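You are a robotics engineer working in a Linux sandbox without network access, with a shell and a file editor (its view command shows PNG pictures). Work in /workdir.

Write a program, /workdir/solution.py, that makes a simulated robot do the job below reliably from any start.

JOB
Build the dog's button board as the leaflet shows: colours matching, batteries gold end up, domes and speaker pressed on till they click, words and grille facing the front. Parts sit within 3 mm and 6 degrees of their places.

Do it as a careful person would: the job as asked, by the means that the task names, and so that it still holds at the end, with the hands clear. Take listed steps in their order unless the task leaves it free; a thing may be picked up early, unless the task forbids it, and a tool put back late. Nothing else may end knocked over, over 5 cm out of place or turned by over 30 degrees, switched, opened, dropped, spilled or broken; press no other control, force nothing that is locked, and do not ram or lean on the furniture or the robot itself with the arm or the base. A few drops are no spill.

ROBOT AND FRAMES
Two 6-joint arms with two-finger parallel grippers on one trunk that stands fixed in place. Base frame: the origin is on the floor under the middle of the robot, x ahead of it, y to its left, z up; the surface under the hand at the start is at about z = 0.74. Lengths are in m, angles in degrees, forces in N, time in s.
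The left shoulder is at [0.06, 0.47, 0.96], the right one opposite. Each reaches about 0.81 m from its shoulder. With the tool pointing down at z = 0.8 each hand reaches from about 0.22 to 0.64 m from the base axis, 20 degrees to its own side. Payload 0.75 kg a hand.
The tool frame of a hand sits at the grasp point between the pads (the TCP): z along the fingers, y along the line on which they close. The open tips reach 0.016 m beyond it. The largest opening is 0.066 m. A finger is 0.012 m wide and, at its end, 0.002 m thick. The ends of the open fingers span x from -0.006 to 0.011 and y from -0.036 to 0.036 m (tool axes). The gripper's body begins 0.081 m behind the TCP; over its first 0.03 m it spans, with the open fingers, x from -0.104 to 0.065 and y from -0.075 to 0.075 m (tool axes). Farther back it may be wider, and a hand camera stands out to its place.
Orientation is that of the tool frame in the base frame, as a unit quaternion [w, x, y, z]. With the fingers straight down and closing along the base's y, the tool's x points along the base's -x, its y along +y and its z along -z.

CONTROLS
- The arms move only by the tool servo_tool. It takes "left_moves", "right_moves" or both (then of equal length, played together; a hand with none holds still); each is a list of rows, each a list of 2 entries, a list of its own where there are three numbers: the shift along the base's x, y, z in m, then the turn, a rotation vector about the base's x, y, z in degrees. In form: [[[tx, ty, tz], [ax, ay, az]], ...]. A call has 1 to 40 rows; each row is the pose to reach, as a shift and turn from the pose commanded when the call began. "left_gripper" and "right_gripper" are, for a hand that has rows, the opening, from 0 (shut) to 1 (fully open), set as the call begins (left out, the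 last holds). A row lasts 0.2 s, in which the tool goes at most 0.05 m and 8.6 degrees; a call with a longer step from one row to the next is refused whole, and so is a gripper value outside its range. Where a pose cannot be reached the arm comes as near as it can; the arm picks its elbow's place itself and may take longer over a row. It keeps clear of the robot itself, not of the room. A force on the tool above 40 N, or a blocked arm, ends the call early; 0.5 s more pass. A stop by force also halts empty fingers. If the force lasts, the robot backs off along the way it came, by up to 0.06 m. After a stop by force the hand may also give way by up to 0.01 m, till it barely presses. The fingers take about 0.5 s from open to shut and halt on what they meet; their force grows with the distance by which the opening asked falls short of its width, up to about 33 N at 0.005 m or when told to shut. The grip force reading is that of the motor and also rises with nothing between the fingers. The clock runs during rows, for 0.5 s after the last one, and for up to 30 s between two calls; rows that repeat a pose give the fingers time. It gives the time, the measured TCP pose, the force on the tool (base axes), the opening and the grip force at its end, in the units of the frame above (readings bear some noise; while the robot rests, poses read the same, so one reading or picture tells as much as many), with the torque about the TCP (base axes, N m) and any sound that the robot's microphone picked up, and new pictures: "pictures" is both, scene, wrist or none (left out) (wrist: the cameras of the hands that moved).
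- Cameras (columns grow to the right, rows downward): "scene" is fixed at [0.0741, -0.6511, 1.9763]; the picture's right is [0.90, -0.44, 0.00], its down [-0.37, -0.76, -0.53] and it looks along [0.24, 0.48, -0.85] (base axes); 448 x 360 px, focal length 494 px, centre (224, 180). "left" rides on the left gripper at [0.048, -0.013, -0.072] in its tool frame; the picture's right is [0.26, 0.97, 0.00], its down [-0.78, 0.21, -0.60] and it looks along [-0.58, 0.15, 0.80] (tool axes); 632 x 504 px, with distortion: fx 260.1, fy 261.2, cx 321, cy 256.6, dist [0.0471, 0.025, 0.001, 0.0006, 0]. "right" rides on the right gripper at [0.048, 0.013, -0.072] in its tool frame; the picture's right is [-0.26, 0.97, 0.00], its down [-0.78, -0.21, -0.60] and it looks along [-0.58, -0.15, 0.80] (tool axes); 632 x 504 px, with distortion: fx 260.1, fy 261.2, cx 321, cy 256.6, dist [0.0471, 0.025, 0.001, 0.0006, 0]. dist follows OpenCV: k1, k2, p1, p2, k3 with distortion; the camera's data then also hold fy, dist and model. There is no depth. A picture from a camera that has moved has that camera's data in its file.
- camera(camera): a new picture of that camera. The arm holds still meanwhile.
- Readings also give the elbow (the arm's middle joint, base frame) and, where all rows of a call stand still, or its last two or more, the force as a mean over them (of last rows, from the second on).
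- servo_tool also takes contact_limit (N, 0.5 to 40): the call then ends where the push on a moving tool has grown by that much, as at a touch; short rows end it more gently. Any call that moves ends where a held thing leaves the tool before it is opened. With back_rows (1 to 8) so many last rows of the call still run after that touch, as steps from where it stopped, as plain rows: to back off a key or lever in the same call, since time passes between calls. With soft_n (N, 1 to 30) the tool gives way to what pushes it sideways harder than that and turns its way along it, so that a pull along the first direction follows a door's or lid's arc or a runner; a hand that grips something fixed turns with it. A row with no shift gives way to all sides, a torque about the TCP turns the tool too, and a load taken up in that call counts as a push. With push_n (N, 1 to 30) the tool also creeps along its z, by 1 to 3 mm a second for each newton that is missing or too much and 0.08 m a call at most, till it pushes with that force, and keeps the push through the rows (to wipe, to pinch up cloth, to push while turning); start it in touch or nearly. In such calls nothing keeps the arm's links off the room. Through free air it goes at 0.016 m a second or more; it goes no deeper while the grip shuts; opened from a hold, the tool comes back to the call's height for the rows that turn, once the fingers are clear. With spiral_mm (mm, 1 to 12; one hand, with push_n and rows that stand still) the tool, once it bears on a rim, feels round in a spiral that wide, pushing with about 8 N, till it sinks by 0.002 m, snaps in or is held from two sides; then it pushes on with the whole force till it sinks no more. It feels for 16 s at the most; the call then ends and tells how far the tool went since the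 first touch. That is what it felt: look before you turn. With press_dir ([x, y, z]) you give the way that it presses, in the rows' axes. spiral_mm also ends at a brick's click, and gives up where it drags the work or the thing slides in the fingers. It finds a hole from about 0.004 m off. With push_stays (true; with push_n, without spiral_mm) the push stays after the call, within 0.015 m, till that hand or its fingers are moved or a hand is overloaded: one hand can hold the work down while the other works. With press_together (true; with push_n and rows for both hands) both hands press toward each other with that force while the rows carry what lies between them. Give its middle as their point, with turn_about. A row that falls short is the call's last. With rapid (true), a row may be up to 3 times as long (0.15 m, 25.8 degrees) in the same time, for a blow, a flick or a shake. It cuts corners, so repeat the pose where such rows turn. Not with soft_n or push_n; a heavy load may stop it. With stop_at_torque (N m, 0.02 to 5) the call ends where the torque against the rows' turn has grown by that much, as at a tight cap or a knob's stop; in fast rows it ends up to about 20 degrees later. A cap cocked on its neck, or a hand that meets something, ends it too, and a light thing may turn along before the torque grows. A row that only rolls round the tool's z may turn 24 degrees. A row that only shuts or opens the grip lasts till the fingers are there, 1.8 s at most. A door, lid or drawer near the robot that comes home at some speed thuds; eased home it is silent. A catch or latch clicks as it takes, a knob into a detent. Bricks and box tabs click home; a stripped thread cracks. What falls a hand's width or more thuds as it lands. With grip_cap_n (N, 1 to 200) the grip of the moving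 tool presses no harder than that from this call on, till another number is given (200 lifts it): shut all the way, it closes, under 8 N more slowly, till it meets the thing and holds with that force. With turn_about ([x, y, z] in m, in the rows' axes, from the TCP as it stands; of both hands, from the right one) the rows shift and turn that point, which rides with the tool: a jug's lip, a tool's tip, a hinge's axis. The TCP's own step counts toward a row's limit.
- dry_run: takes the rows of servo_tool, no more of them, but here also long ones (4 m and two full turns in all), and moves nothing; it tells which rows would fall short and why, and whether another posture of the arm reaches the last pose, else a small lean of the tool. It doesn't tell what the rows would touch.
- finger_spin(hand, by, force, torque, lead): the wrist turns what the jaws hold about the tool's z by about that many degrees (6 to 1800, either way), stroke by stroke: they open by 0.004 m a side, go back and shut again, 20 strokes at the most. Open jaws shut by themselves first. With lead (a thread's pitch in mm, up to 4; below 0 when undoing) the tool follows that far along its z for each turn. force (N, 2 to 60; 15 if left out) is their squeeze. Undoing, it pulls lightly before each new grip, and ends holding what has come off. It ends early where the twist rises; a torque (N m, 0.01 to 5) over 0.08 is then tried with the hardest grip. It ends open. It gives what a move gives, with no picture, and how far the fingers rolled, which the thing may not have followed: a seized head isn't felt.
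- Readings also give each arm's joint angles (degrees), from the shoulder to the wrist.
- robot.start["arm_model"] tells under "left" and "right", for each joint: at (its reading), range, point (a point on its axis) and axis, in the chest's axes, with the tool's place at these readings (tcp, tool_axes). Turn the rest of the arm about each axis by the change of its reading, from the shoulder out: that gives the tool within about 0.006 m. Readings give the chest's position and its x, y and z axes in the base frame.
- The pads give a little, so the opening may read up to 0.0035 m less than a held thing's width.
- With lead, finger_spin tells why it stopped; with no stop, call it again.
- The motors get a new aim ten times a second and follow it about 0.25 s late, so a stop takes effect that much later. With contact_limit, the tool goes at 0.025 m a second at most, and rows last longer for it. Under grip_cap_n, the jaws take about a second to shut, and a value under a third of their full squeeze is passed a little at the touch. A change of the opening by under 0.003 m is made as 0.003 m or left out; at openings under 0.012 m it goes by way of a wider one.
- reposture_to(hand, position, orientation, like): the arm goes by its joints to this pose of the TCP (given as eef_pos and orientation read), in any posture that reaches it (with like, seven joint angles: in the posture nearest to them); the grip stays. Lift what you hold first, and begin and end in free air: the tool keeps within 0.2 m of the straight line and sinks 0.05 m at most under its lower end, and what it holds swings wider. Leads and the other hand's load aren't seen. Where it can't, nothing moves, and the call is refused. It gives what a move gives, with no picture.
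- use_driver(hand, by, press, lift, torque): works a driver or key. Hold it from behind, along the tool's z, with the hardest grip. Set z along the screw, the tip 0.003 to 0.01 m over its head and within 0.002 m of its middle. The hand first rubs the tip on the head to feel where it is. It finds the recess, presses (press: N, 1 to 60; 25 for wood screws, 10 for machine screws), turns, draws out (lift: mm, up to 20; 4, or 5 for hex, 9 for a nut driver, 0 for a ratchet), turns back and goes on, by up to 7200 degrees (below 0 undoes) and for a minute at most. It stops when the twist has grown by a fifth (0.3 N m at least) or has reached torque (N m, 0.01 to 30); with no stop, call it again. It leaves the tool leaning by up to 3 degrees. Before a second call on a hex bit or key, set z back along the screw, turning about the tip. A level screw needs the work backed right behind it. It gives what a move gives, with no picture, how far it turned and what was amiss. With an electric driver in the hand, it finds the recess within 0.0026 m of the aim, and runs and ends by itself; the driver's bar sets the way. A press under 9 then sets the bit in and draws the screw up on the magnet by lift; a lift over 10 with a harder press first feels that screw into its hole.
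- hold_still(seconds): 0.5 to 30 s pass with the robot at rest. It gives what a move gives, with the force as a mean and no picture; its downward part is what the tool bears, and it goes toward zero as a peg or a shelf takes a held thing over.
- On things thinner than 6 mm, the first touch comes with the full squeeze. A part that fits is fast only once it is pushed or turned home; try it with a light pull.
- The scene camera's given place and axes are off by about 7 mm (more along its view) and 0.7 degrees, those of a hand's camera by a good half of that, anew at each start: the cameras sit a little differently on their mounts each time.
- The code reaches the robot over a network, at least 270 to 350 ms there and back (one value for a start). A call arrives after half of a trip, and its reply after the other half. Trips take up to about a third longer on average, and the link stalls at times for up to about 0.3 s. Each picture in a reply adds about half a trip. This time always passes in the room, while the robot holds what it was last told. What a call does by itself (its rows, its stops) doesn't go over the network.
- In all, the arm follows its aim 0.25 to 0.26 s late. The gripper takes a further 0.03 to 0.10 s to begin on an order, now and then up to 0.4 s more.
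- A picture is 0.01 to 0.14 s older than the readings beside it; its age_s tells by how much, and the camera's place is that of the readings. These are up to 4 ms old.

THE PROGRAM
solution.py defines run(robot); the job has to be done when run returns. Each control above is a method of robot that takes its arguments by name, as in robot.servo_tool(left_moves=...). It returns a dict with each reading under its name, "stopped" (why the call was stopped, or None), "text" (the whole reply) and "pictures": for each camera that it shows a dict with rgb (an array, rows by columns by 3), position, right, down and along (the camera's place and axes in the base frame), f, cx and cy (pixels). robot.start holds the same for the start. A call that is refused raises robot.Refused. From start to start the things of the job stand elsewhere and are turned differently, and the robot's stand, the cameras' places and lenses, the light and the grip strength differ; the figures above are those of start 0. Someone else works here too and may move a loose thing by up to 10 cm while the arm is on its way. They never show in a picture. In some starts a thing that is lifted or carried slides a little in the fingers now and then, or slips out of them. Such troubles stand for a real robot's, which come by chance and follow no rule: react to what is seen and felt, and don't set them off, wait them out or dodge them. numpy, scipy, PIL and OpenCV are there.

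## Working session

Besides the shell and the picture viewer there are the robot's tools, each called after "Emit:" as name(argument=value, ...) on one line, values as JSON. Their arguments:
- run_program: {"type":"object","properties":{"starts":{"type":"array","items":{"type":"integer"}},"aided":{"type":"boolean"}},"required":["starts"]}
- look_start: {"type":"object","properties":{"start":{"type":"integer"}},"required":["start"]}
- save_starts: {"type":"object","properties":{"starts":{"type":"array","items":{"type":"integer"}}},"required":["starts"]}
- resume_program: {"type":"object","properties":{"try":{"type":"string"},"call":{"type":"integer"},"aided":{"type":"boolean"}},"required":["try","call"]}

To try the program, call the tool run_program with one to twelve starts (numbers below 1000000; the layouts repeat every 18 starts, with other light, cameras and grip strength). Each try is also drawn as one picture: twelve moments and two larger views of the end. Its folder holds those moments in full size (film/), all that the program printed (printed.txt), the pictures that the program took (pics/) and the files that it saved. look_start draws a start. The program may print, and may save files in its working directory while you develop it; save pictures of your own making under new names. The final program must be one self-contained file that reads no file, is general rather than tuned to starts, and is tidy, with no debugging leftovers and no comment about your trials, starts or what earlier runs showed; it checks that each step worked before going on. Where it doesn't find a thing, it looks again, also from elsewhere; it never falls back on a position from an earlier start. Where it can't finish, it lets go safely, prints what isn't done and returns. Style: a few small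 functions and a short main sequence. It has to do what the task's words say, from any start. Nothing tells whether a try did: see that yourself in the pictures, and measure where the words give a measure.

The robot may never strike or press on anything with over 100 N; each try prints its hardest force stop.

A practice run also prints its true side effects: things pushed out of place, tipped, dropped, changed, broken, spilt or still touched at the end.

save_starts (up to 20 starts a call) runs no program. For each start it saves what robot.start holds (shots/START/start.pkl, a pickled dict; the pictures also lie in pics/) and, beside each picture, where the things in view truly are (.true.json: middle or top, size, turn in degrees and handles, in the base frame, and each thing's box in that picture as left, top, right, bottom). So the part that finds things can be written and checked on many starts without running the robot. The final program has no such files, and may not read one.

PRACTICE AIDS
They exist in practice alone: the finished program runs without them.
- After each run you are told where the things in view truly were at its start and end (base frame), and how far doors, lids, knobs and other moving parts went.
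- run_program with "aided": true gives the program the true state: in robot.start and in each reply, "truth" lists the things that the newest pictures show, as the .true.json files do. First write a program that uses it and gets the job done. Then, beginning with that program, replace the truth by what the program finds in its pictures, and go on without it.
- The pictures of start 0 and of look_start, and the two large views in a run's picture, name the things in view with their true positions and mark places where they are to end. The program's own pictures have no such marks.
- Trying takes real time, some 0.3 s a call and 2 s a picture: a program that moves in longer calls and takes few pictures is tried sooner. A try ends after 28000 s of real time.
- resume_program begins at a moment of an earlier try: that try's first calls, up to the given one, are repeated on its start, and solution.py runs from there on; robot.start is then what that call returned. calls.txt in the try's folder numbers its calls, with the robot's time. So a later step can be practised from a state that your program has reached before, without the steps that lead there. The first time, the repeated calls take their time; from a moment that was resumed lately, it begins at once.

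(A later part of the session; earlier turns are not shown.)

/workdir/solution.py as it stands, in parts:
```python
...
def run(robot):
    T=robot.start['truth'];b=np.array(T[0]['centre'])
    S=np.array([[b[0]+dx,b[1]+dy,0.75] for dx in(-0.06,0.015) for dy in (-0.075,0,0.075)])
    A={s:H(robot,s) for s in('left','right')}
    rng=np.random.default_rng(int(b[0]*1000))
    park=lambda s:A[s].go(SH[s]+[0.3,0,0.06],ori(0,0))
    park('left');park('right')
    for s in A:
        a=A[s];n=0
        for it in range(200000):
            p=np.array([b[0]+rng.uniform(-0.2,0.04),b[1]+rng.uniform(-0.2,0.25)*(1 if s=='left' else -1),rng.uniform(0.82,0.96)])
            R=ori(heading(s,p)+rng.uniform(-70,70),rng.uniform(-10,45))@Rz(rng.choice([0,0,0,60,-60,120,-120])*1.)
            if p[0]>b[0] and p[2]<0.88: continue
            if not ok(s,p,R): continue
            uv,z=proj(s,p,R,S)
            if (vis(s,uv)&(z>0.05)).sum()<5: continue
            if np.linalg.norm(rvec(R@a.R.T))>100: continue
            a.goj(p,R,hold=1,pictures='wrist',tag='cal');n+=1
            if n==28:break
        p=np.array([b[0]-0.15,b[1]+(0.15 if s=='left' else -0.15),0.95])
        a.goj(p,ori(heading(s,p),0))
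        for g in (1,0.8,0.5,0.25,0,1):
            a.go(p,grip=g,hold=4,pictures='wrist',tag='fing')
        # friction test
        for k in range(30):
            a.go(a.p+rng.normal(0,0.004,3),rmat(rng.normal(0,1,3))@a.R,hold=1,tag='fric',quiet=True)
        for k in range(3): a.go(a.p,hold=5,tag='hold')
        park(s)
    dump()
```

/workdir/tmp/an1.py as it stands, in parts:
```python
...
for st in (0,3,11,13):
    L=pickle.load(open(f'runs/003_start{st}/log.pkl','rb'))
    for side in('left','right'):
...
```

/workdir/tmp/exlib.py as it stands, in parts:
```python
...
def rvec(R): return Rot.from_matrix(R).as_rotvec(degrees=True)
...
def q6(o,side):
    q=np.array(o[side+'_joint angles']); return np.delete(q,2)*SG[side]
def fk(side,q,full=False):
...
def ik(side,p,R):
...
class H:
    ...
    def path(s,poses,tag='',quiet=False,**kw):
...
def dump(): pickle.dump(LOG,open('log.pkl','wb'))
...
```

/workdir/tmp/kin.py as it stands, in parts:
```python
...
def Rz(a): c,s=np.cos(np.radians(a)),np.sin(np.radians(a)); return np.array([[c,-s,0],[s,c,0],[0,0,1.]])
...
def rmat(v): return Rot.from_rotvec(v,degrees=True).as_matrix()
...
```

View /workdir/tmp/a.png

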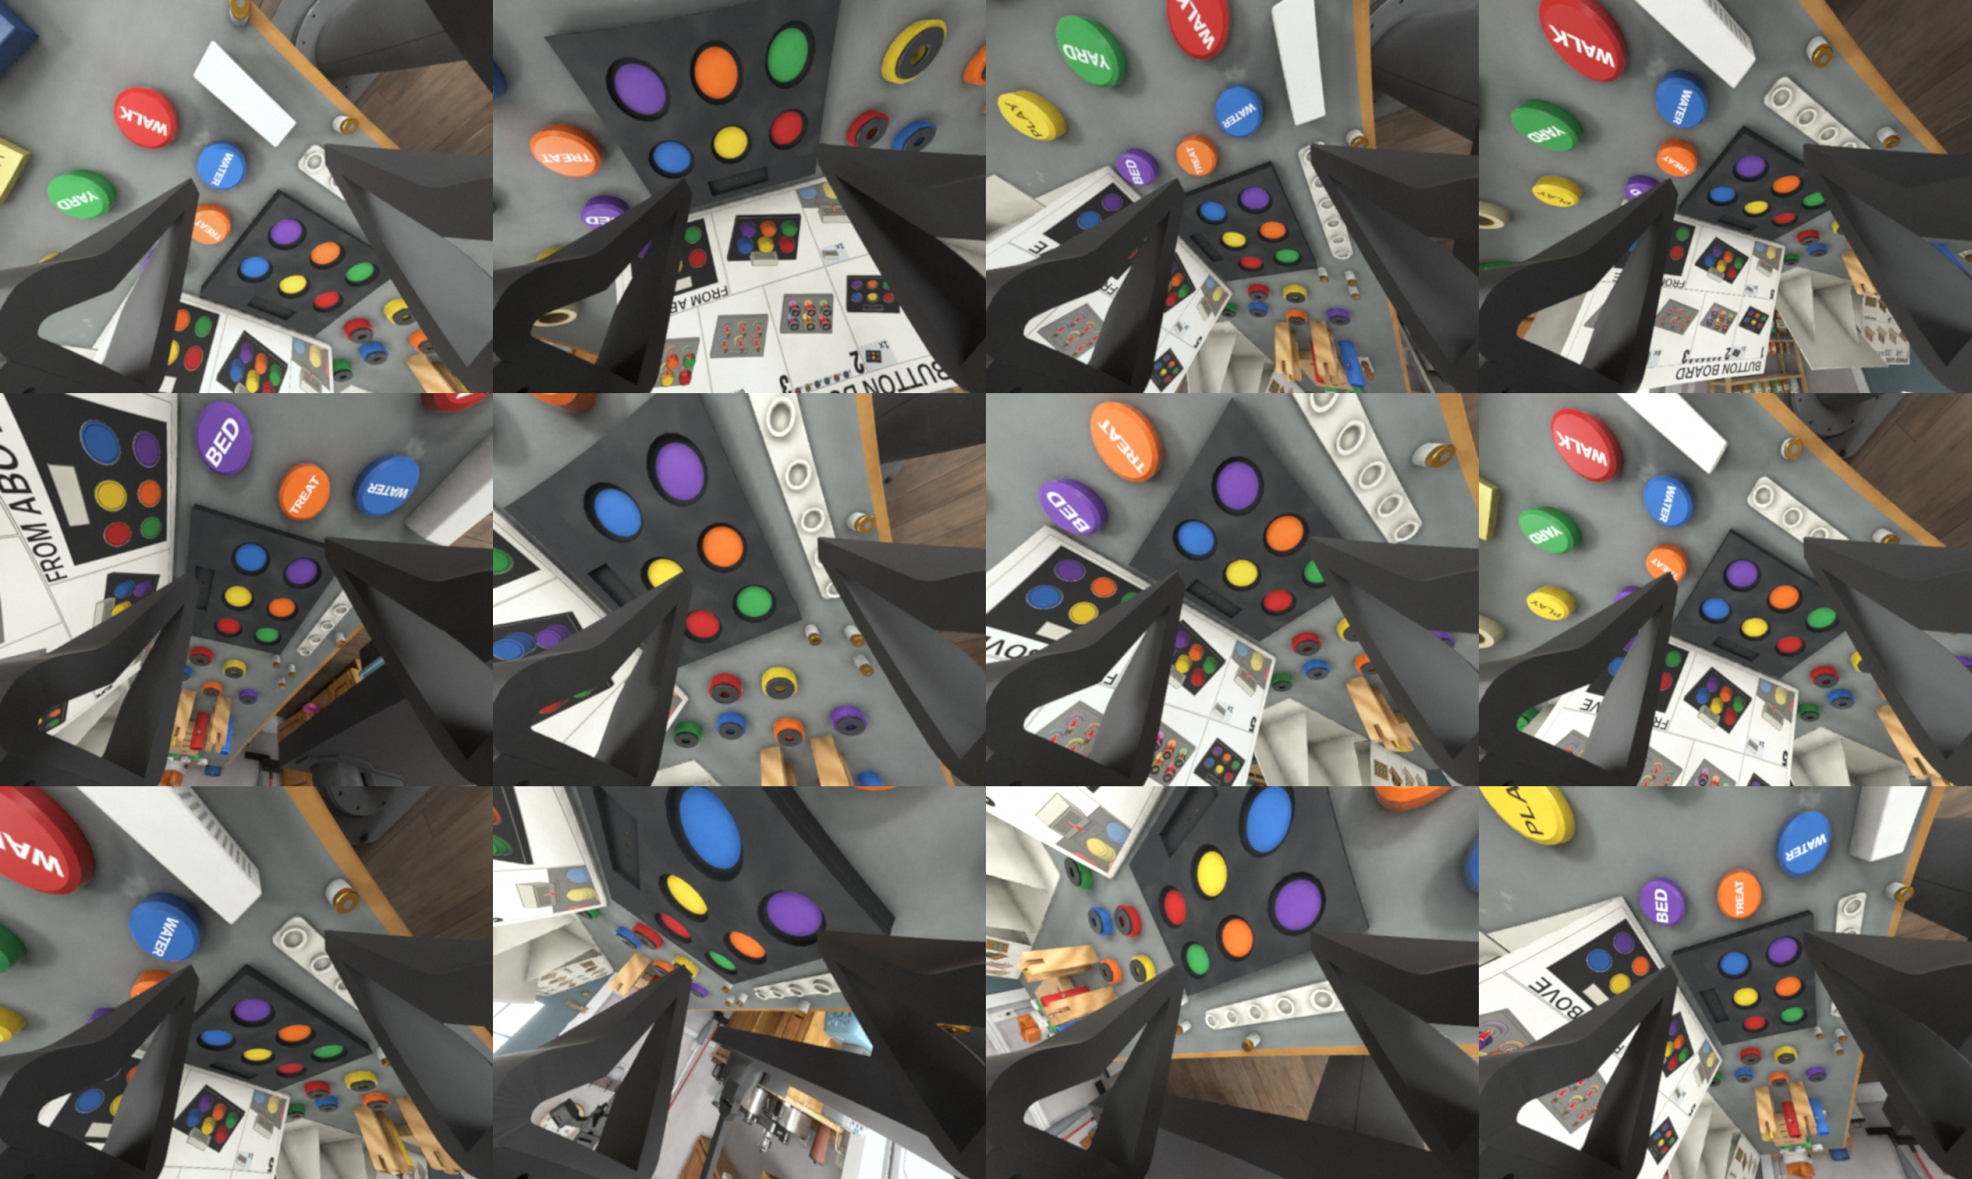

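View /workdir/tmp/b.png

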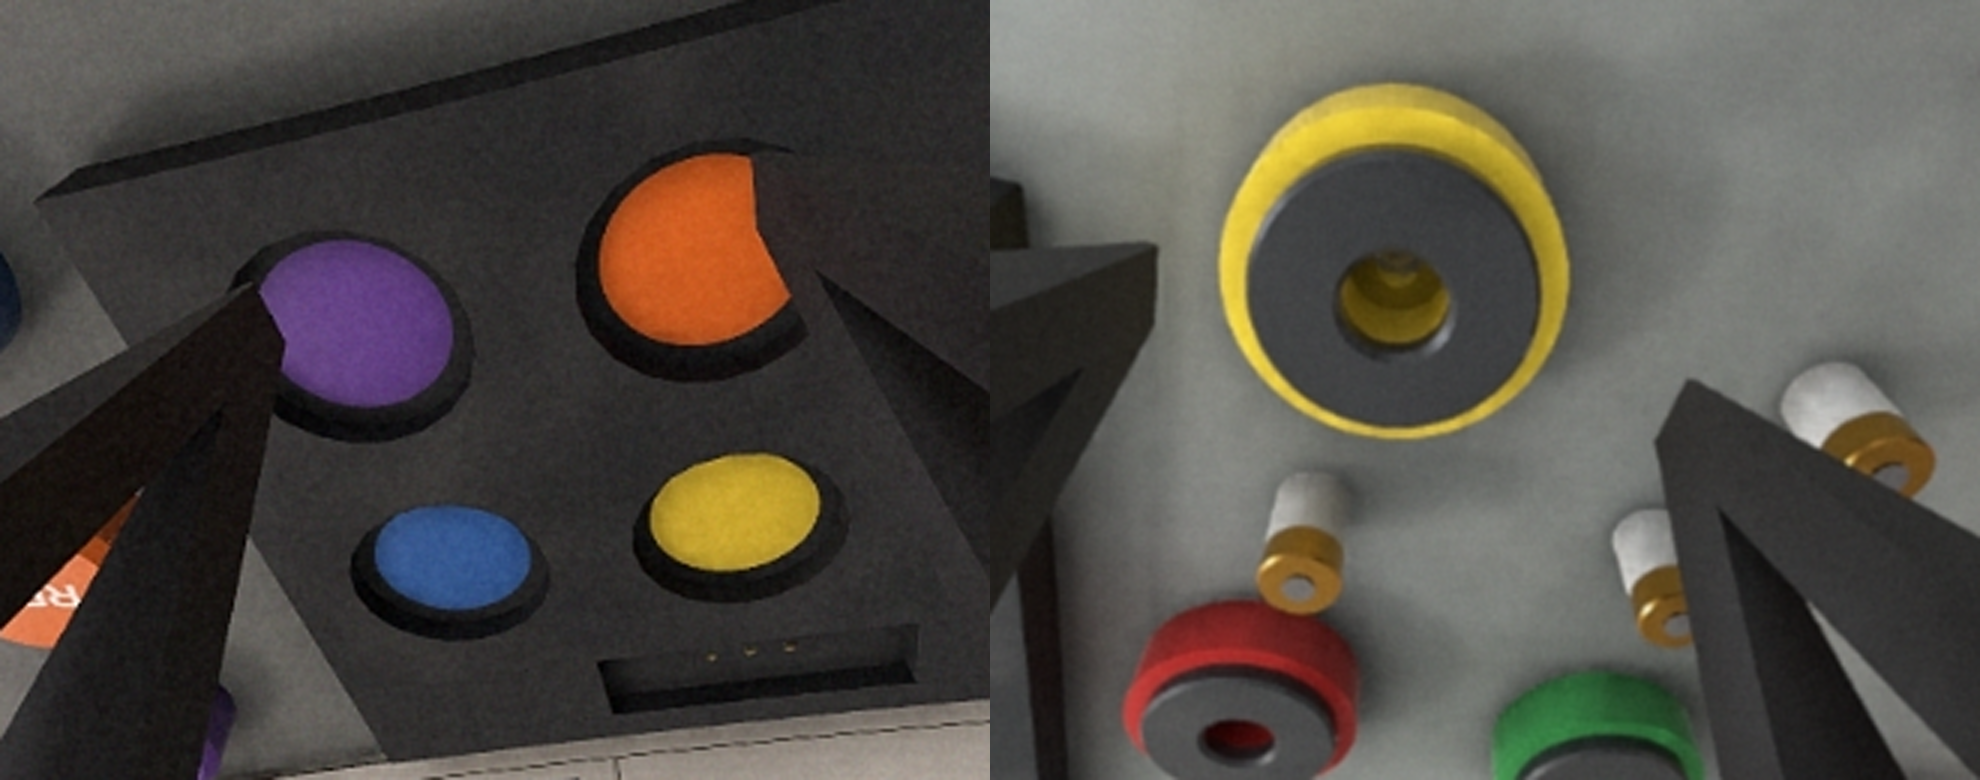

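```bash
cd /workdir; cat > tmp/vis.py <<'E'
import numpy as np, cv2
from kin import *
from scipy.optimize import least_squares
COL=['red','orange','yellow','green','blue','purple']
HUE={'red':(345,370),'orange':(11,33),'yellow':(38,65),'green':(95,165),'blue':(195,232),'purple':(250,300)}
class View:
    def __init__(s,p):
        s.rgb=p['rgb'];s.c=np.array(p['position'],float)
        s.R=Rot.from_matrix(np.array([p['right'],p['down'],p['along']]).T).as_matrix()
        s.f=np.array([p['f'],p.get('fy',p['f'])]);s.pp=np.array([p['cx'],p['cy']],float);s.dist=np.array(p.get('dist',np.zeros(5)),float)
        s.img=s.rgb.astype(np.float32);s.c0=s.c.copy();s.R0=s.R.copy()
    def proj(s,X,R=None,c=None):
        Y=(X-(s.c if c is None else c))@(s.R if R is None else R)
        z=np.maximum(Y[...,2],1e-3);x=Y[...,0]/z;y=Y[...,1]/z
        k1,k2,p1,p2,k3=s.dist;r2=np.minimum(x*x+y*y,9);k=1+r2*(k1+r2*k2)
        return np.stack([x*k+2*p1*x*y+p2*(r2+2*x*x),y*k+p1*(r2+2*y*y)+2*p2*x*y],-1)*s.f+s.pp
    def norm(s,uv):
        K=np.array([[s.f[0],0,s.pp[0]],[0,s.f[1],s.pp[1]],[0,0,1]])
        n=cv2.undistortPointsIter(np.asarray(uv,float).reshape(-1,1,2),K,s.dist,None,None,(3,30,1e-9)).reshape(-1,2)
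        return np.c_[n,np.ones(len(n))]
    def hit(s,uv,z):
        d=s.norm(uv)@s.R.T
        return s.c+d*((z-s.c[2])/d[:,2])[:,None]
    def sample(s,uv,img=None):
        uv=uv.astype(np.float32)
        return cv2.remap(s.img if img is None else img,uv[...,0],uv[...,1],cv2.INTER_LINEAR,borderValue=0)
def classes(rgb):
    h=cv2.cvtColor(np.ascontiguousarray(rgb,np.float32)/255,cv2.COLOR_RGB2HSV)
    out={}
    for c,(a,b) in HUE.items():
        out[c]=((h[...,0]-a)%360<b-a)&(h[...,1]>0.33)&(h[...,2]>0.2)
    return out
def circle(c,r,n=48):
    a=np.arange(n)*2*np.pi/n
    return c+r*np.c_[np.cos(a),np.sin(a),0*a],np.c_[-np.sin(a),np.cos(a),0*a]
def edges(v,X,T,rng,score,R=None,c=None):
    """returns uv of edges, normals (outward for ccw curves seen from above), strength"""
    uv=v.proj(X,R,c);t=v.proj(X+T*1e-4,R,c)-uv;t/=np.linalg.norm(t,axis=1,keepdims=True)+1e-12
    n=np.c_[-t[:,1],t[:,0]]
    s=np.arange(-rng-2,rng+2.01,0.5)
    P=uv[:,None]+s[None,:,None]*n[:,None]
    I=sum(v.sample(P+k*t[:,None]) for k in(-1,0,1))/3
    g=score(I[:,:-8],I[:,8:],I[:,2:-6],I[:,6:-2])
    k=np.clip(g.argmax(1),1,g.shape[1]-2);i=np.arange(len(k))
    a,b,cc=g[i,k-1],g[i,k],g[i,k+1]
    d=np.clip(0.5*(a-cc)/np.minimum(a-2*b+cc,-1e-6),-1,1)
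    e=uv+(s[4:-4][k]+0.5*d)[:,None]*n
    H,W=v.rgb.shape[:2]
    good=(e[:,0]>4)&(e[:,0]<W-5)&(e[:,1]>4)&(e[:,1]<H-5)&(b>=a)&(b>=cc)
    return e,n,b*good
def topview(v,x0,x1,y0,y1,z,res=0.0005):
    x=np.arange(x1,x0,-res);y=np.arange(y1,y0,-res)
    X=np.stack(np.broadcast_arrays(x[:,None],y[None,:],z),-1)
    return v.sample(v.proj(X))
E
cat > tmp/an2.py <<'E'
import sys;sys.path.insert(0,'tmp')
from vis import *
import pickle,itertools
np.set_printoptions(precision=2,suppress=True,linewidth=200)
SOCK={'red':(1,1),'yellow':(1,0),'blue':(1,-1),'green':(0,1),'orange':(0,0),'purple':(0,-1)}
def sock(b,yaw,c,g): return np.array([b[0],b[1],0])+Rz(yaw)@np.array([g[0]+SOCK[c][0]*g[1],SOCK[c][1]*g[2],g[3]])
G=np.array([-0.06,0.075,0.075,0.75,0.0235])
def chroma(I): return I.max(-1)-I.min(-1)
def discscore(c):
    def f(a,b,a1,b1): return (a1-b1).max(-1)*classes(a)[c]*(chroma(b)<0.5*chroma(a))
    return f
def coarse(v,b,yaw):
    cl=classes(v.rgb);pts=[];X=[]
    cand={}
    for c in SOCK:
        n,lab,st,ce=cv2.connectedComponentsWithStats(cl[c].astype(np.uint8))
        Xc=sock(b,yaw,c,G);u=v.proj(Xc);A=cv2.contourArea(v.proj(circle(Xc,G[4])[0]).astype(np.float32))
        k=[i for i in range(1,n) if 0.55*A<st[i,4]<1.6*A and np.linalg.norm(ce[i]-u)<50]
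        if k: X.append(Xc);pts.append(ce[min(k,key=lambda i:np.linalg.norm(ce[i]-u))])
    if len(X)<4: return False
    X=np.array(X);pts=np.array(pts)
    r=least_squares(lambda x:np.r_[(v.proj(X,rmat(x[:3])@v.R0,v.c0+x[3:]/1000)-pts).ravel(),x/10],np.zeros(6),loss='soft_l1')
    v.R=rmat(r.x[:3])@v.R0;v.c=v.c0+r.x[3:]/1000
    return True
def refine(v,b,yaw,G,rngs=(5,3,2)):
    for rng in rngs:
        D=[]
        for c in SOCK:
            C=sock(b,yaw,c,G);X,T=circle(C,G[4]);e,n,w=edges(v,X,T,rng,discscore(c))
            d=v.c-X;top=X+d*(0.008/d[:,2:]);k=(w>15)&(np.linalg.norm((top-C)[:,:2],axis=1)<0.027)
            D.append((X[k],e[k],n[k],np.repeat([SOCK[c]],k.sum(),0),(X[k]-C)/G[4]))
        X,e,n,ij,u=[np.concatenate(x) for x in zip(*D)]
        R0,c0=v.R,v.c
        r=least_squares(lambda x:((v.proj(X,rmat(x[:3])@R0,c0+x[3:]/1000)-e)*n).sum(1),np.zeros(6),loss='cauchy',f_scale=0.4)
        v.R=rmat(r.x[:3])@R0;v.c=c0+r.x[3:]/1000
    v.D=(e,n,ij,u);v.res=np.median(np.abs(r.fun))
    return v.res,len(X)
if __name__=='__main__':
  VS={}
  for st in (0,3,11,13):
    L=pickle.load(open(f'runs/003_start{st}/log.pkl','rb'));T=L[0]['truth'][0];b=T['centre'];yaw=T['yaw']+90
    VS[st]=[]
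    for o in L:
        if o['tag']!='cal':continue
        v=View(o['pictures'][o['side']]);v.o=o;v.b=b;v.yaw=yaw
        if coarse(v,b,yaw): refine(v,b,yaw,G);VS[st].append(v)
    for it in range(3):
        vs=[v for v in VS[st] if len(v.D[0])>120]
        def res(x):
            out=[]
            for i,v in enumerate(vs):
                e,n,ij,u=v.D;p=x[5+6*i:11+6*i]
                X=np.array([b[0],b[1],0])+np.c_[G[0]+ij[:,0]*x[0]/1000,ij[:,1]*G[2],0*ij[:,0]+G[3]]@Rz(yaw).T+u*x[1]/1000
                out.append(((v.proj(X,rmat(p[:3])@v.R,v.c+p[3:]/1000)+x[2:4]-e)*n).sum(1)+x[4])
            return np.concatenate(out)
        from scipy.sparse import lil_matrix
        S=lil_matrix((sum(len(v.D[0]) for v in vs),5+6*len(vs)));k=0
        for i,v in enumerate(vs): m=len(v.D[0]);S[k:k+m,:5]=1;S[k:k+m,5+6*i:11+6*i]=1;k+=m
        r=least_squares(res,np.r_[G[1]*1000,G[4]*1000,0,0,0,np.zeros(6*len(vs))],jac_sparsity=S,loss='cauchy',f_scale=0.4,x_scale='jac',max_nfev=30)
        G[1]=r.x[0]/1000;G[4]=r.x[1]/1000
        print(st,len(vs),r.x[:5],np.median(np.abs(r.fun)))
        for v in VS[st]: refine(v,b,yaw,G,(3,2))
  pickle.dump(VS,open('tmp/vs.pkl','wb'))
E
time python3 tmp/an2.py
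```

```text
0 37 [76.11 22.68 -0.04  0.22 -0.45] 0.26272425042961073
0 53 [76.58 21.97 -0.05  0.09 -0.22] 0.21777304353064497
0 55 [76.46 21.59 -0.09  0.04 -0.14] 0.17090304112845947
3 55 [76.03 21.45 -0.    0.09 -0.07] 0.15703030626174191
3 55 [75.68 21.34 -0.02  0.08 -0.02] 0.12372605981930228
3 55 [75.43 21.29 -0.02  0.04 -0.02] 0.09939272132293307
11 56 [75.3  21.25 -0.01  0.01  0.02] 0.08483188057031882
11 56 [75.2  21.23 -0.02  0.    0.03] 0.07973768925517383
11 56 [75.13 21.21 -0.01 -0.01  0.03] 0.0756955999995523
13 56 [75.09 21.25 -0.02  0.01 -0.06] 0.08370617821883587
13 56 [75.08 21.24 -0.02  0.02 -0.05] 0.08306659084009074
13 56 [75.07 21.25 -0.02  0.02 -0.06] 0.08268261823977367
real	0m53.914s
user	1m11.361s
sys	0m3.981s
```

```bash
cd /workdir; cat > tmp/an3.py <<'E'
import sys;sys.path.insert(0,'tmp')
from an2 import *
VS=pickle.load(open('tmp/vs.pkl','rb'))
G=np.array([-0.06,0.075,0.075,0.75,0.02125])
vs=[v for st in (0,13) for v in VS[st]]
for v in vs: refine(v,v.b,v.yaw,G,(3,2))
vs=[v for v in vs if v.res<0.2 and len(v.D[0])>120]
def lum(I): return I.mean(-1)
def step(a,b,a1,b1): return (lum(b1)-lum(a1))*(chroma(a)<25)*(chroma(b)<25)
# rim: dark inside, lighter outside
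def fitcurve(make,x0,score,rngs=(8,4,2,2),thr=6,vs=vs):
    x=np.array(x0,float)
    for rng in rngs:
        D=[]
        for v in vs:
            X,T=make(v,x);e,n,w=edges(v,X,T,rng,score);k=w>thr
            D.append((v,k,e[k],n[k]))
        r=least_squares(lambda x:np.concatenate([((v.proj(make(v,x)[0][k])-e)*n).sum(1) for v,k,e,n in D]),x,loss='cauchy',f_scale=0.4,diff_step=1e-5)
        x=r.x
    print(x,len(r.fun),np.median(abs(r.fun)))
    return x
def rim(v,x):
    return [np.concatenate(a) for a in zip(*[circle(sock(v.b,v.yaw,c,G)*[1,1,0]+[0,0,x[1]/1000],x[0]/1000) for c in SOCK])]
def poly(P,n=30):
    X=[];T=[]
    for a,b in zip(P,np.roll(P,-1,0)):
        X.append(a+np.linspace(0.05,0.95,n)[:,None]*(b-a));T.append(np.repeat([(b-a)/np.linalg.norm(b-a)],n,0))
    return np.concatenate(X),np.concatenate(T)
def rect(v,x):
    x=np.array(x)/1000
    return poly(np.array([[x[0],x[2],x[4]],[x[1],x[2],x[4]],[x[1],x[3],x[4]],[x[0],x[3],x[4]]])@Rz(v.yaw).T+[v.b[0],v.b[1],0])
if __name__=='__main__':
    x=fitcurve(rim,[27,758],step)
    ims=[]
    for z in (x[1]/1000,0.75):
        ims.append(np.median([topview(v,v.b[0]-0.13,v.b[0]+0.14,v.b[1]-0.15,v.b[1]+0.15,z,0.00033) for v in vs if v.c[2]>0.93],0))
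    cv2.imwrite('tmp/a.png',np.clip(np.hstack(ims)[:,:,::-1]*1.8,0,255))
E
python3 tmp/an3.py
```

```text
[ 26.32 756.4 ] 23183 0.18690200209567207[ WARN:0@15.841] global loadsave.cpp:1063 imwrite_ Unsupported depth image for selected encoder is fallbacked to CV_8U.
```

View /workdir/tmp/a.png

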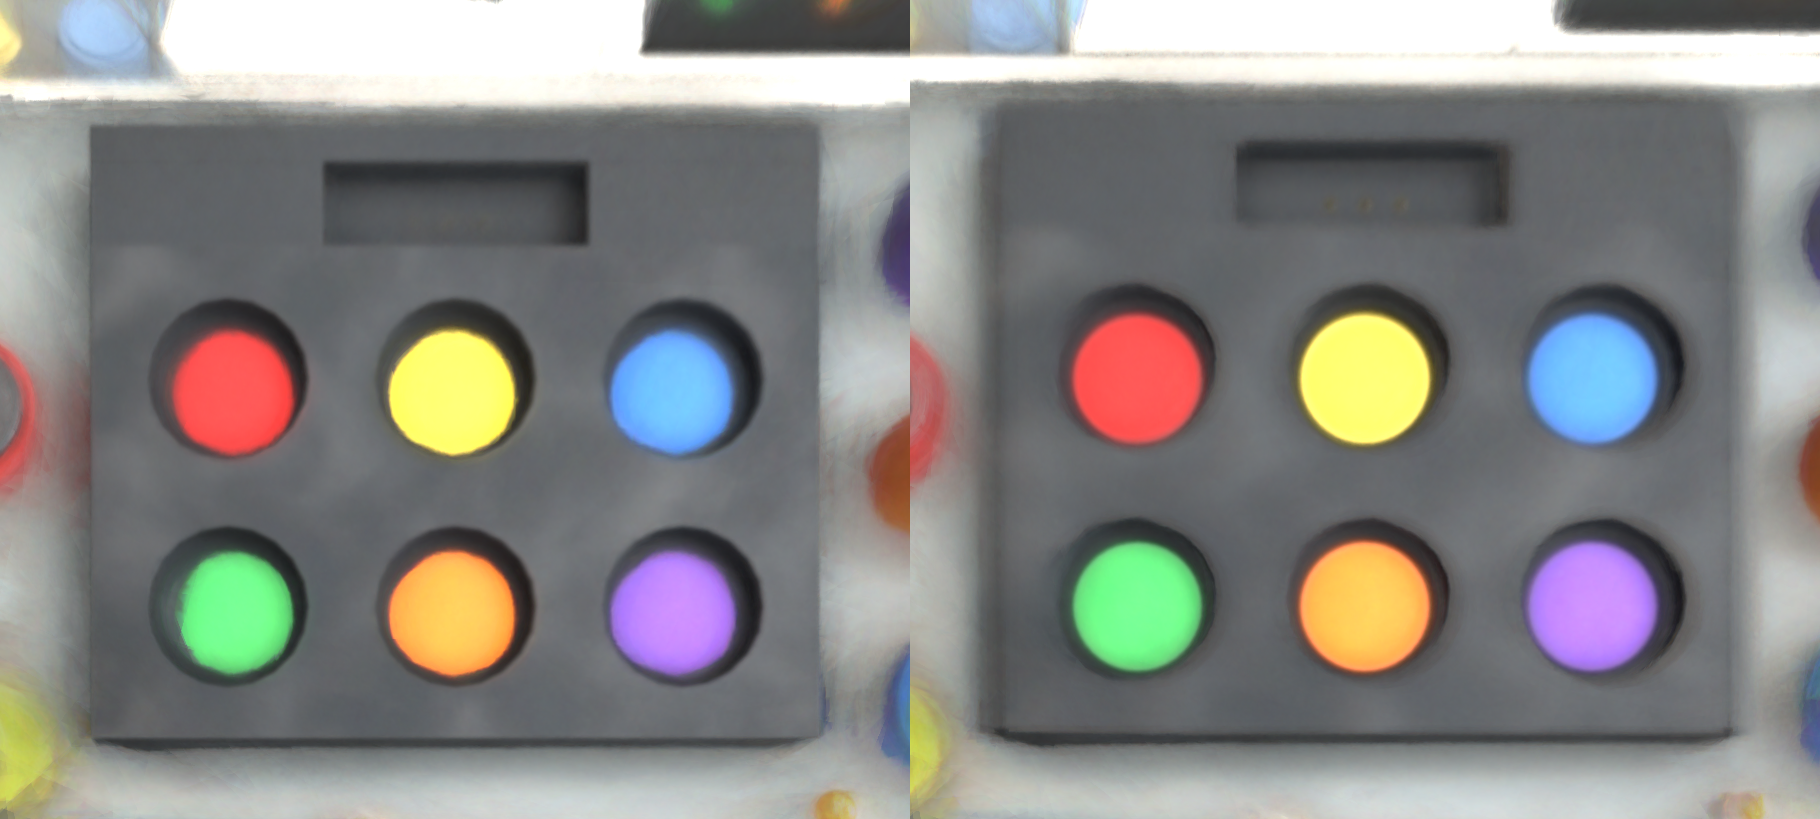

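```bash
cd /workdir; cat > tmp/an4.py <<'E'
import sys;sys.path.insert(0,'tmp')
import an3
from an3 import *
G[:]=[-0.059,0.078,0.078,0.7513,0.0221]
allv=[v for st in VS for v in VS[st]]
for v in allv:
    v.c=v.c+0
    coarse_ok=True
    C0=sock(v.b,v.yaw,'orange',np.array([-0.06,0.075,0.075,0.75]));C1=sock(v.b,v.yaw,'orange',G)
    v.c=C1+(v.c-C0)*1.04
    refine(v,v.b,v.yaw,G,(3,2,2))
x=fitcurve(rim,[27.4,758],step)
x=fitcurve(rect,[-105,105,-125,125,758],lambda a,b,a1,b1:abs(step(a,b,a1,b1)),rngs=(5,3,2),thr=8)
x=fitcurve(rect,[64.5,93,-45,45,758],lambda a,b,a1,b1:step(a,b,a1,b1),rngs=(4,3,2),thr=5)
pickle.dump(VS,open('tmp/vs2.pkl','wb'))
E
python3 tmp/an4.py
```

```text
[ 27.37 757.97] 23184 0.19015990535672614
[-104.03  106.05 -125.06  124.99  758.01] 8999 0.19858732172570615
[ 64.74  93.62 -45.67  45.25 757.93] 10622 0.18402533582959474
```

```bash
cd /workdir; cat > tmp/an5.py <<'E'
import sys;sys.path.insert(0,'tmp')
from vis import *
import pickle
np.set_printoptions(precision=2,suppress=True,linewidth=200)
CAM={'left':(np.array([48.3,-12.75,-73.93])/1000,rmat([-31.11,-23.96,72.45])),'right':(np.array([48.35,12.75,-71.48])/1000,rmat([-25.65,-33.39,100.81]))}
VS=pickle.load(open('tmp/vs2.pkl','rb'))
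D={}
for st in VS:
    L=pickle.load(open(f'runs/003_start{st}/log.pkl','rb'))
    for side in('left','right'):
        l=[o for o in L if o['side']==side];prev={o['clock']:q6(a,side) for a,o in zip(l,l[1:])}
        rows=[]
        for v in VS[st]:
            if v.o['side']!=side or v.res>0.2 or len(v.D[0])<110: continue
            Rr=v.R0@CAM[side][1].T;pr=v.c0-Rr@CAM[side][0]
            q=ik(side,pr,Rr);c=v.c-Rz(v.yaw)@[0.001,0,0]
            rows.append(dict(q=q,c=c,R=v.R,c0=v.c0,R0=v.R0,dq=q-prev[v.o['clock']],b=np.array(v.b),F=np.r_[v.o[side+'_force'],v.o[side+'_moment']],e=ik(side,*v.o['cmd'])-q,age=v.o['pictures'][side]['age_s']))
        D[st,side]=rows
pickle.dump(D,open('tmp/D.pkl','wb'))
for k in [(0,'right'),(3,'left')]:
  side=k[1];print(k)
  for r in D[k][:16]:
    Rt=r['R']@CAM[side][1].T;pt=r['c']-Rt@CAM[side][0];pr,Rr=fk(side,r['q'])
    qt=ik(side,pt,Rt)
    print(r['q'].round(),(pt-pr)*1000,rvec(Rt@Rr.T),'tool',rvec(Rr.T@Rt),'dq',qt-r['q'] if qt is not None else None)
E
python3 tmp/an5.py
```

```text
(0, 'right')
[ 58.  34.  78. -27.  53.   5.] [-1.45 -6.08  2.5 ] [-1.44  0.71  0.19] tool [-0.21  1.39 -0.8 ] dq [-0.19 -0.53  0.15  0.56  1.63 -1.44]
[ 63.  48.  57. -28.  69.  20.] [-1.48 -4.87  3.12] [-1.38  0.79  0.34] tool [ 0.07  1.28 -0.99] dq [-0.13 -0.42  0.01  0.47  1.53 -1.46]
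[ 38.  37.  67.   7.  74. -57.] [-0.86 -4.6   5.6 ] [-0.17  1.33  1.04] tool [-1.44  0.13 -0.89] dq [-0.6  -0.09 -0.89  0.64  2.34 -1.54]
[ 45.  24.  88.  20.  50. -44.] [-1.29 -5.37  4.59] [-0.32  0.88  1.28] tool [-1.24  0.54 -0.83] dq [-0.69 -0.52 -0.21  0.68  2.16 -1.7 ]
[ 36.  52.  31.   0.  99. -52.] [-1.69 -4.3   6.1 ] [-0.15  1.47  1.16] tool [-1.44  0.23 -1.18] dq [-0.49  0.83 -2.72  0.67  3.19 -1.53]
[  19.   33.   94.   52.   61. -109.] [ 0.53 -4.24  5.72] [1.02 0.43 1.33] tool [-1.15 -1.   -0.83] dq [-0.91  0.06 -0.84  0.    2.47 -0.93]
[ 45.   4. 114.   9.  36.  43.] [-2.52 -1.95  4.2 ] [-0.75  0.66  0.73] tool [ 0.64  0.88 -0.59] dq [-0.08 -0.48 -0.61  0.02  2.17 -0.58]
[ 66.  33.  70. -27.  69. 135.] [ 0.49 -1.76  3.44] [-1.87  0.51  0.25] tool [ 1.18 -1.12 -1.08] dq [-0.04  0.71 -2.01  0.22  2.77 -1.74]
[ 41.  17. 108.  25.  16.  87.] [-0.75 -1.9   4.03] [-0.99  0.64  0.86] tool [ 1.25 -0.16 -0.73] dq [-0.29 -0.47 -0.81 -1.79  2.51  0.91]
[ 63.  32.  83. -41.  46.  75.] [-0.35 -4.71  1.86] [-1.55  0.01 -0.14] tool [ 1.28  0.36 -0.82] dq [ 0.03 -0.27 -0.07  0.2   1.6  -1.1 ]
[ 32.  24.  87.   3.  60. -71.] [-1.58 -4.88  5.1 ] [-0.24  1.35  1.05] tool [-1.47 -0.17 -0.9 ] dq [-0.7  -0.25 -0.74  0.78  2.37 -1.9 ]
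[ 53.  52.  31.  -3. 103.  28.] [-1.39 -2.36  5.54] [-0.65  1.02  1.12] tool [ 0.23  1.09 -1.21] dq [-0.14  1.05 -3.02  0.27  3.04 -1.37]
[ 47.  34.  87.  21.  33. -35.] [-1.66 -4.61  2.53] [-0.48  0.7   1.14] tool [-0.95  0.74 -0.75] dq [-0.51 -0.56  0.21  0.75  1.64 -1.75]
[  27.   38.   66.   31.   71. -140.] [ 1.86 -5.17  4.93] [0.15 0.87 1.62] tool [-0.56 -1.45 -0.98] dq [-0.84  0.74 -2.16  0.3   3.13 -1.09]
[  41.   11.  107.   29.   26. -160.] [ 0.81 -4.8   2.41] [-0.82  0.8   1.26] tool [-0.48 -1.43 -0.78] dq [-0.97 -0.17 -0.81  0.15  2.78 -1.44]
[ 42.  31.  82.  -6.  66. -46.] [-1.34 -4.56  5.85] [-0.53  1.43  0.84] tool [-1.39  0.44 -0.96] dq [-0.53 -0.35 -0.64  0.71  2.26 -1.84]
(3, 'left')
[-61.  25.  96.  15.  53.  -7.] [ 6.33 -6.69 -1.87] [ 1.4  -3.05 -2.61] tool [-3.02 -0.75  2.9 ] dq [-1.    1.44 -1.44  4.   -0.09 -0.5 ]
[-39.  24.  82.   1.  78. -20.] [ 6.5   0.61 -3.89] [ 2.83 -2.8  -1.74] tool [-3.68 -1.8   1.43] dq [-1.18  0.83 -0.43  4.1  -0.73 -0.65]
[-46.  26.  87.   4.  73.  44.] [ 4.8  -4.16 -4.02] [ 2.15 -2.14 -1.98] tool [-2.31  2.24  1.66] dq [-1.3   1.46 -1.41  3.22  0.11 -0.54]
[-29. -22. 139. -26.  39.  46.] [ 1.4  -4.47 -4.82] [ 2.62 -1.66 -2.57] tool [-1.09  1.46  3.59] dq [-2.34  1.37 -0.6   3.8  -1.3  -1.21]
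[-53.  26.  83.   5.  63.  90.] [ 1.19 -5.4  -4.24] [ 2.44 -1.97 -1.84] tool [0.7  2.72 2.31] dq [-1.43  1.66 -1.76  3.23  0.96 -0.52]
[-63.  23.  98.  14.  57. -18.] [ 7.38 -5.98 -1.82] [ 1.36 -3.12 -2.63] tool [-3.07 -1.34  2.69] dq [-0.94  1.39 -1.34  4.03 -0.16 -0.45]
[-76.  -6. 128.  39.  55. -94.] [ 8.08 -8.34  4.64] [ 1.11 -3.82 -2.5 ] tool [ 0.15 -3.77  2.8 ] dq [-0.84  1.34 -0.89  4.75  0.3  -0.88]
[-46.   4. 114.   1.  52. -62.] [ 6.18  0.95 -3.39] [ 2.74 -2.92 -2.34] tool [-1.61 -3.19  2.96] dq [-1.19  0.9  -0.32  4.79 -0.53 -1.19]
[-49.  23.  84.  -3.  66.  12.] [ 5.47 -3.73 -4.73] [ 2.11 -2.88 -1.65] tool [-3.29  0.43  2.11] dq [-1.21  1.32 -1.17  3.79 -0.4  -0.61]
[-18. -28. 141. -33.  60.  82.] [-0.99 -2.9  -5.88] [ 3.05 -0.73 -2.4 ] tool [0.28 3.05 2.48] dq [-3.39  1.14 -0.61  3.48 -1.29 -2.02]
[-42.  -6. 129.   0.  56.  13.] [ 6.72 -1.62 -3.29] [ 2.1  -2.19 -2.68] tool [-2.95  0.48  2.73] dq [-1.4   1.32 -0.67  3.66 -0.8  -0.75]
[-44.  11. 106.  -2.  61.  27.] [ 5.15 -3.12 -4.77] [ 2.09 -2.31 -2.28] tool [-2.76  1.25  2.4 ] dq [-1.35  1.31 -0.88  3.52 -0.58 -0.66]
[-51.  23.  95.  -4.  68. -26.] [ 7.41  0.32 -5.93] [ 2.15 -3.   -2.41] tool [-3.42 -1.91  2.01] dq [-1.    1.14 -0.73  4.1  -0.63 -0.5 ]
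[-67.  23.  83.  15.  60. -46.] [ 6.97 -5.29 -1.29] [ 1.47 -3.86 -1.69] tool [-2.32 -2.81  2.58] dq [-0.93  1.36 -1.17  4.48 -0.15 -0.6 ]
[ -80.   46.   44.   15.   85. -128.] [ 5.48 -0.49 -1.78] [ 1.46 -4.28 -0.4 ] tool [ 2.24 -3.84  0.94] dq [-0.96  1.21 -1.09  4.49  0.76 -0.4 ]
[-51.  18.  96.   3.  53. -15.] [ 5.86 -4.12 -3.19] [ 2.07 -3.04 -2.18] tool [-2.89 -1.1   2.96] dq [-1.15  1.26 -1.04  4.23 -0.43 -0.74]
```

```bash
cd /workdir; cat > tmp/an6.py <<'E'
import sys;sys.path.insert(0,'tmp')
from vis import *
import pickle
np.set_printoptions(precision=2,suppress=True,linewidth=200)
CAM={'left':(np.array([48.3,-12.75,-73.93])/1000,rmat([-31.11,-23.96,72.45])),'right':(np.array([48.35,12.75,-71.48])/1000,rmat([-25.65,-33.39,100.81]))}
D=pickle.load(open('tmp/D.pkl','rb'))
def grav(side,q):
    p,R,ax,pt=fk(side,q,True)
    e,w=pt[2],pt[3];s=pt[1]
    ms=[(0.79,s+(e-s)*0.69,1),(0.32,e+(w-e)*0.35,2),(0.41,e+(w-e)*0.84,3),(0.115,w+R[:,2]*0.047,4),(0.6,w+R[:,2]*0.105-R[:,0]*0.028,5)]
    return np.array([sum(ax[j]@np.cross(c-pt[j],[0,0,-9.81*m]) for m,c,l in ms if l>=j) for j in range(6)])
def model(side,r,x,mode):
    q=r['q']+x[:6]
    g=r['g']
    if 'g' in mode: q=q+x[15:21]*g
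    if 'b' in mode: q=q+x[21:27]*np.tanh(g/0.05)
    if 'd' in mode: q=q+x[27:33]*np.tanh(r['dq']/2)
    p,R=fk(side,q)
    c=p+R@(CAM[side][0]+x[6:9]/1000);Rc=R@rmat(x[9:12])@CAM[side][1]
    ct=r['b']+Rz(x[14])@(r['c']-r['b'])+[x[12]/1000,x[13]/1000,0];Rt=Rz(x[14])@r['R']
    # error at the tcp
    pt=ct+Rt@Rc.T@(p-c)
    return np.r_[(pt-p)*1000,rvec(Rt@Rc.T)]
sig=np.r_[[3]*6,[4]*3,[0.5]*3,0.3,0.3,0.3,[1]*6,[0.5]*6,[0.5]*6]
if __name__=='__main__':
 for k,rows in D.items():
    side=k[1]
    for r in rows:r['g']=grav(side,r['q'])
    print(k,len(rows))
    for mode in ('','g','gb','gbd'):
        f=lambda x:np.r_[np.concatenate([model(side,r,x,mode)/[.5,.5,.5,.12,.12,.12] for r in rows]),x/sig]
        s=least_squares(f,np.zeros(33),loss='soft_l1');x=s.x
        e=np.array([model(side,r,x,mode) for r in rows])
        print('  ',mode.ljust(3),'rms',np.sqrt((e**2).mean(0)),end=' ')
        if mode in('g',): print('off',x[:6],'cam',x[6:12],'b',x[12:15],'g',x[15:21])
        elif mode=='gbd': print('g',x[15:21],'bl',x[21:27],'d',x[27:33])
        else: print()
E
python3 tmp/an6.py
```

```text
(0, 'left') 28
       rms [0.31 0.29 0.57 0.12 0.09 0.06] 
   g   rms [0.31 0.29 0.6  0.11 0.08 0.07] off [-0.23  0.34 -0.28  1.21  1.26  0.47] cam [-0.31  2.53  1.52 -0.24  0.36 -0.01] b [-1.66  0.95  0.22] g [-0.   -0.01 -0.01  0.17  0.02 -0.12]
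   gb  rms [0.3  0.29 0.6  0.11 0.08 0.07] 
   gbd rms [0.26 0.24 0.48 0.09 0.09 0.05] g [ 0.   -0.   -0.04  0.14  0.16 -0.06] bl [ 0.    0.01 -0.01 -0.03 -0.07  0.05] d [-0.04 -0.04 -0.03 -0.08 -0.01 -0.06]
(0, 'right') 27
       rms [0.27 0.35 0.51 0.09 0.07 0.09] 
   g   rms [0.25 0.29 0.42 0.11 0.07 0.07] off [-0.31  0.05 -0.17  0.44  1.48 -1.24] cam [ 1.95  1.21 -5.58 -0.1  -0.15 -0.04] b [-2.08 -0.9  -0.11] g [-0.    0.02 -0.04 -0.28 -0.02  0.37]
   gb  rms [0.25 0.29 0.41 0.11 0.07 0.07] 
   gbd rms [0.24 0.28 0.41 0.11 0.07 0.07] g [-0.    0.01 -0.02 -0.4  -0.11  0.  ] bl [ 0.    0.   -0.01  0.02  0.01  0.06] d [-0.   -0.   -0.01 -0.04 -0.02 -0.03]
(3, 'left') 27
       rms [0.34 0.5  0.39 0.1  0.08 0.06] 
   g   rms [0.34 0.52 0.39 0.09 0.08 0.05] off [-1.21  0.54 -0.39  3.88  0.29 -0.05] cam [-3.06  1.82  3.33  0.06 -0.66 -0.01] b [-0.35  1.44 -0.57] g [-0.   -0.    0.    0.12  0.   -0.28]
   gb  rms [0.33 0.54 0.39 0.09 0.08 0.05] 
   gbd rms [0.33 0.46 0.38 0.09 0.08 0.05] g [ 0.   -0.   -0.02  0.19  0.15 -0.  ] bl [-0.    0.02 -0.01 -0.03 -0.07 -0.03] d [-0.03 -0.02 -0.03 -0.02 -0.01 -0.02]
(3, 'right') 28
       rms [0.37 0.36 0.67 0.1  0.09 0.1 ] 
   g   rms [0.38 0.31 0.5  0.12 0.08 0.09] off [-1.34 -0.11 -0.21  3.03  1.07 -0.82] cam [ 5.86 -0.34 -5.3   0.06  0.1  -0.01] b [-0.    0.04 -0.71] g [ 0.    0.03  0.02 -0.36 -0.09 -0.14]
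   gb  rms [0.37 0.29 0.5  0.11 0.08 0.09] 
   gbd rms [0.4  0.29 0.46 0.11 0.07 0.09] g [-0.    0.03  0.06 -0.56 -0.23 -0.18] bl [ 0.   -0.   -0.01  0.05  0.05  0.04] d [-0.   -0.02  0.   -0.04 -0.01 -0.02]
(11, 'left') 28
       rms [0.3  0.45 0.62 0.11 0.09 0.06] 
   g   rms [0.26 0.52 0.59 0.1  0.08 0.05] off [-0.3   0.81 -0.68  2.14  1.34 -4.07] cam [-3.99 -2.21  5.95  0.02 -0.39 -0.03] b [-0.38  2.36 -0.18] g [ 0.   -0.03  0.09 -0.09  0.    0.25]
   gb  rms [0.27 0.5  0.6  0.1  0.08 0.05] 
   gbd rms [0.31 0.48 0.58 0.09 0.07 0.05] g [ 0.   -0.03  0.11  0.01 -0.4   0.11] bl [ 0.    0.02 -0.02 -0.04  0.08  0.03] d [-0.02 -0.   -0.   -0.02 -0.04 -0.03]
(11, 'right') 28
       rms [0.3  0.23 0.37 0.08 0.07 0.04] 
   g   rms [0.3  0.23 0.37 0.07 0.07 0.04] off [ 0.17  0.17 -0.23 -1.61  1.52 -1.7 ] cam [ 2.62 -2.84 -2.75  0.13  0.16 -0.  ] b [-1.75 -3.6  -0.66] g [ 0.    0.01 -0.01  0.02  0.11  0.11]
   gb  rms [0.29 0.23 0.37 0.07 0.07 0.04] 
   gbd rms [0.29 0.23 0.35 0.08 0.07 0.04] g [-0.    0.02 -0.   -0.02  0.15 -0.07] bl [ 0.    0.   -0.01  0.   -0.02  0.02] d [-0.   -0.02 -0.   -0.01 -0.01 -0.02]
(13, 'left') 28
       rms [0.32 0.19 0.55 0.09 0.08 0.05] 
   g   rms [0.31 0.2  0.57 0.09 0.07 0.05] off [ 0.34  0.4  -0.38 -0.69  0.88  2.1 ] cam [-2.09 -0.44  0.36 -0.52 -0.09  0.06] b [-0.05  0.03  0.12] g [-0.   -0.01 -0.02 -0.08 -0.01 -0.2 ]
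   gb  rms [0.31 0.2  0.56 0.09 0.07 0.05] 
   gbd rms [0.32 0.19 0.55 0.09 0.07 0.05] g [ 0.   -0.01  0.01 -0.12  0.1   0.09] bl [-0.    0.01 -0.01  0.   -0.04 -0.03] d [-0.   -0.01 -0.   -0.   -0.01 -0.  ]
(13, 'right') 28
       rms [0.66 0.45 2.05 0.23 0.35 0.05] 
   g   rms [0.65 0.46 2.08 0.23 0.35 0.04] off [ 0.19 -0.32  0.1   0.62 -1.14  3.49] cam [-4.3  -0.05  5.71 -0.07 -0.38  0.05] b [1.08 2.05 0.23] g [ 0.    0.01 -0.03  0.09  0.03  0.22]
   gb  rms [0.65 0.46 2.08 0.23 0.35 0.04] 
   gbd rms [0.63 0.45 2.07 0.23 0.35 0.04] g [-0.   -0.    0.01  0.07 -0.06 -0.23] bl [-0.   -0.01  0.    0.01 -0.01  0.05] d [ 0.    0.01 -0.01  0.   -0.02  0.  ]
```

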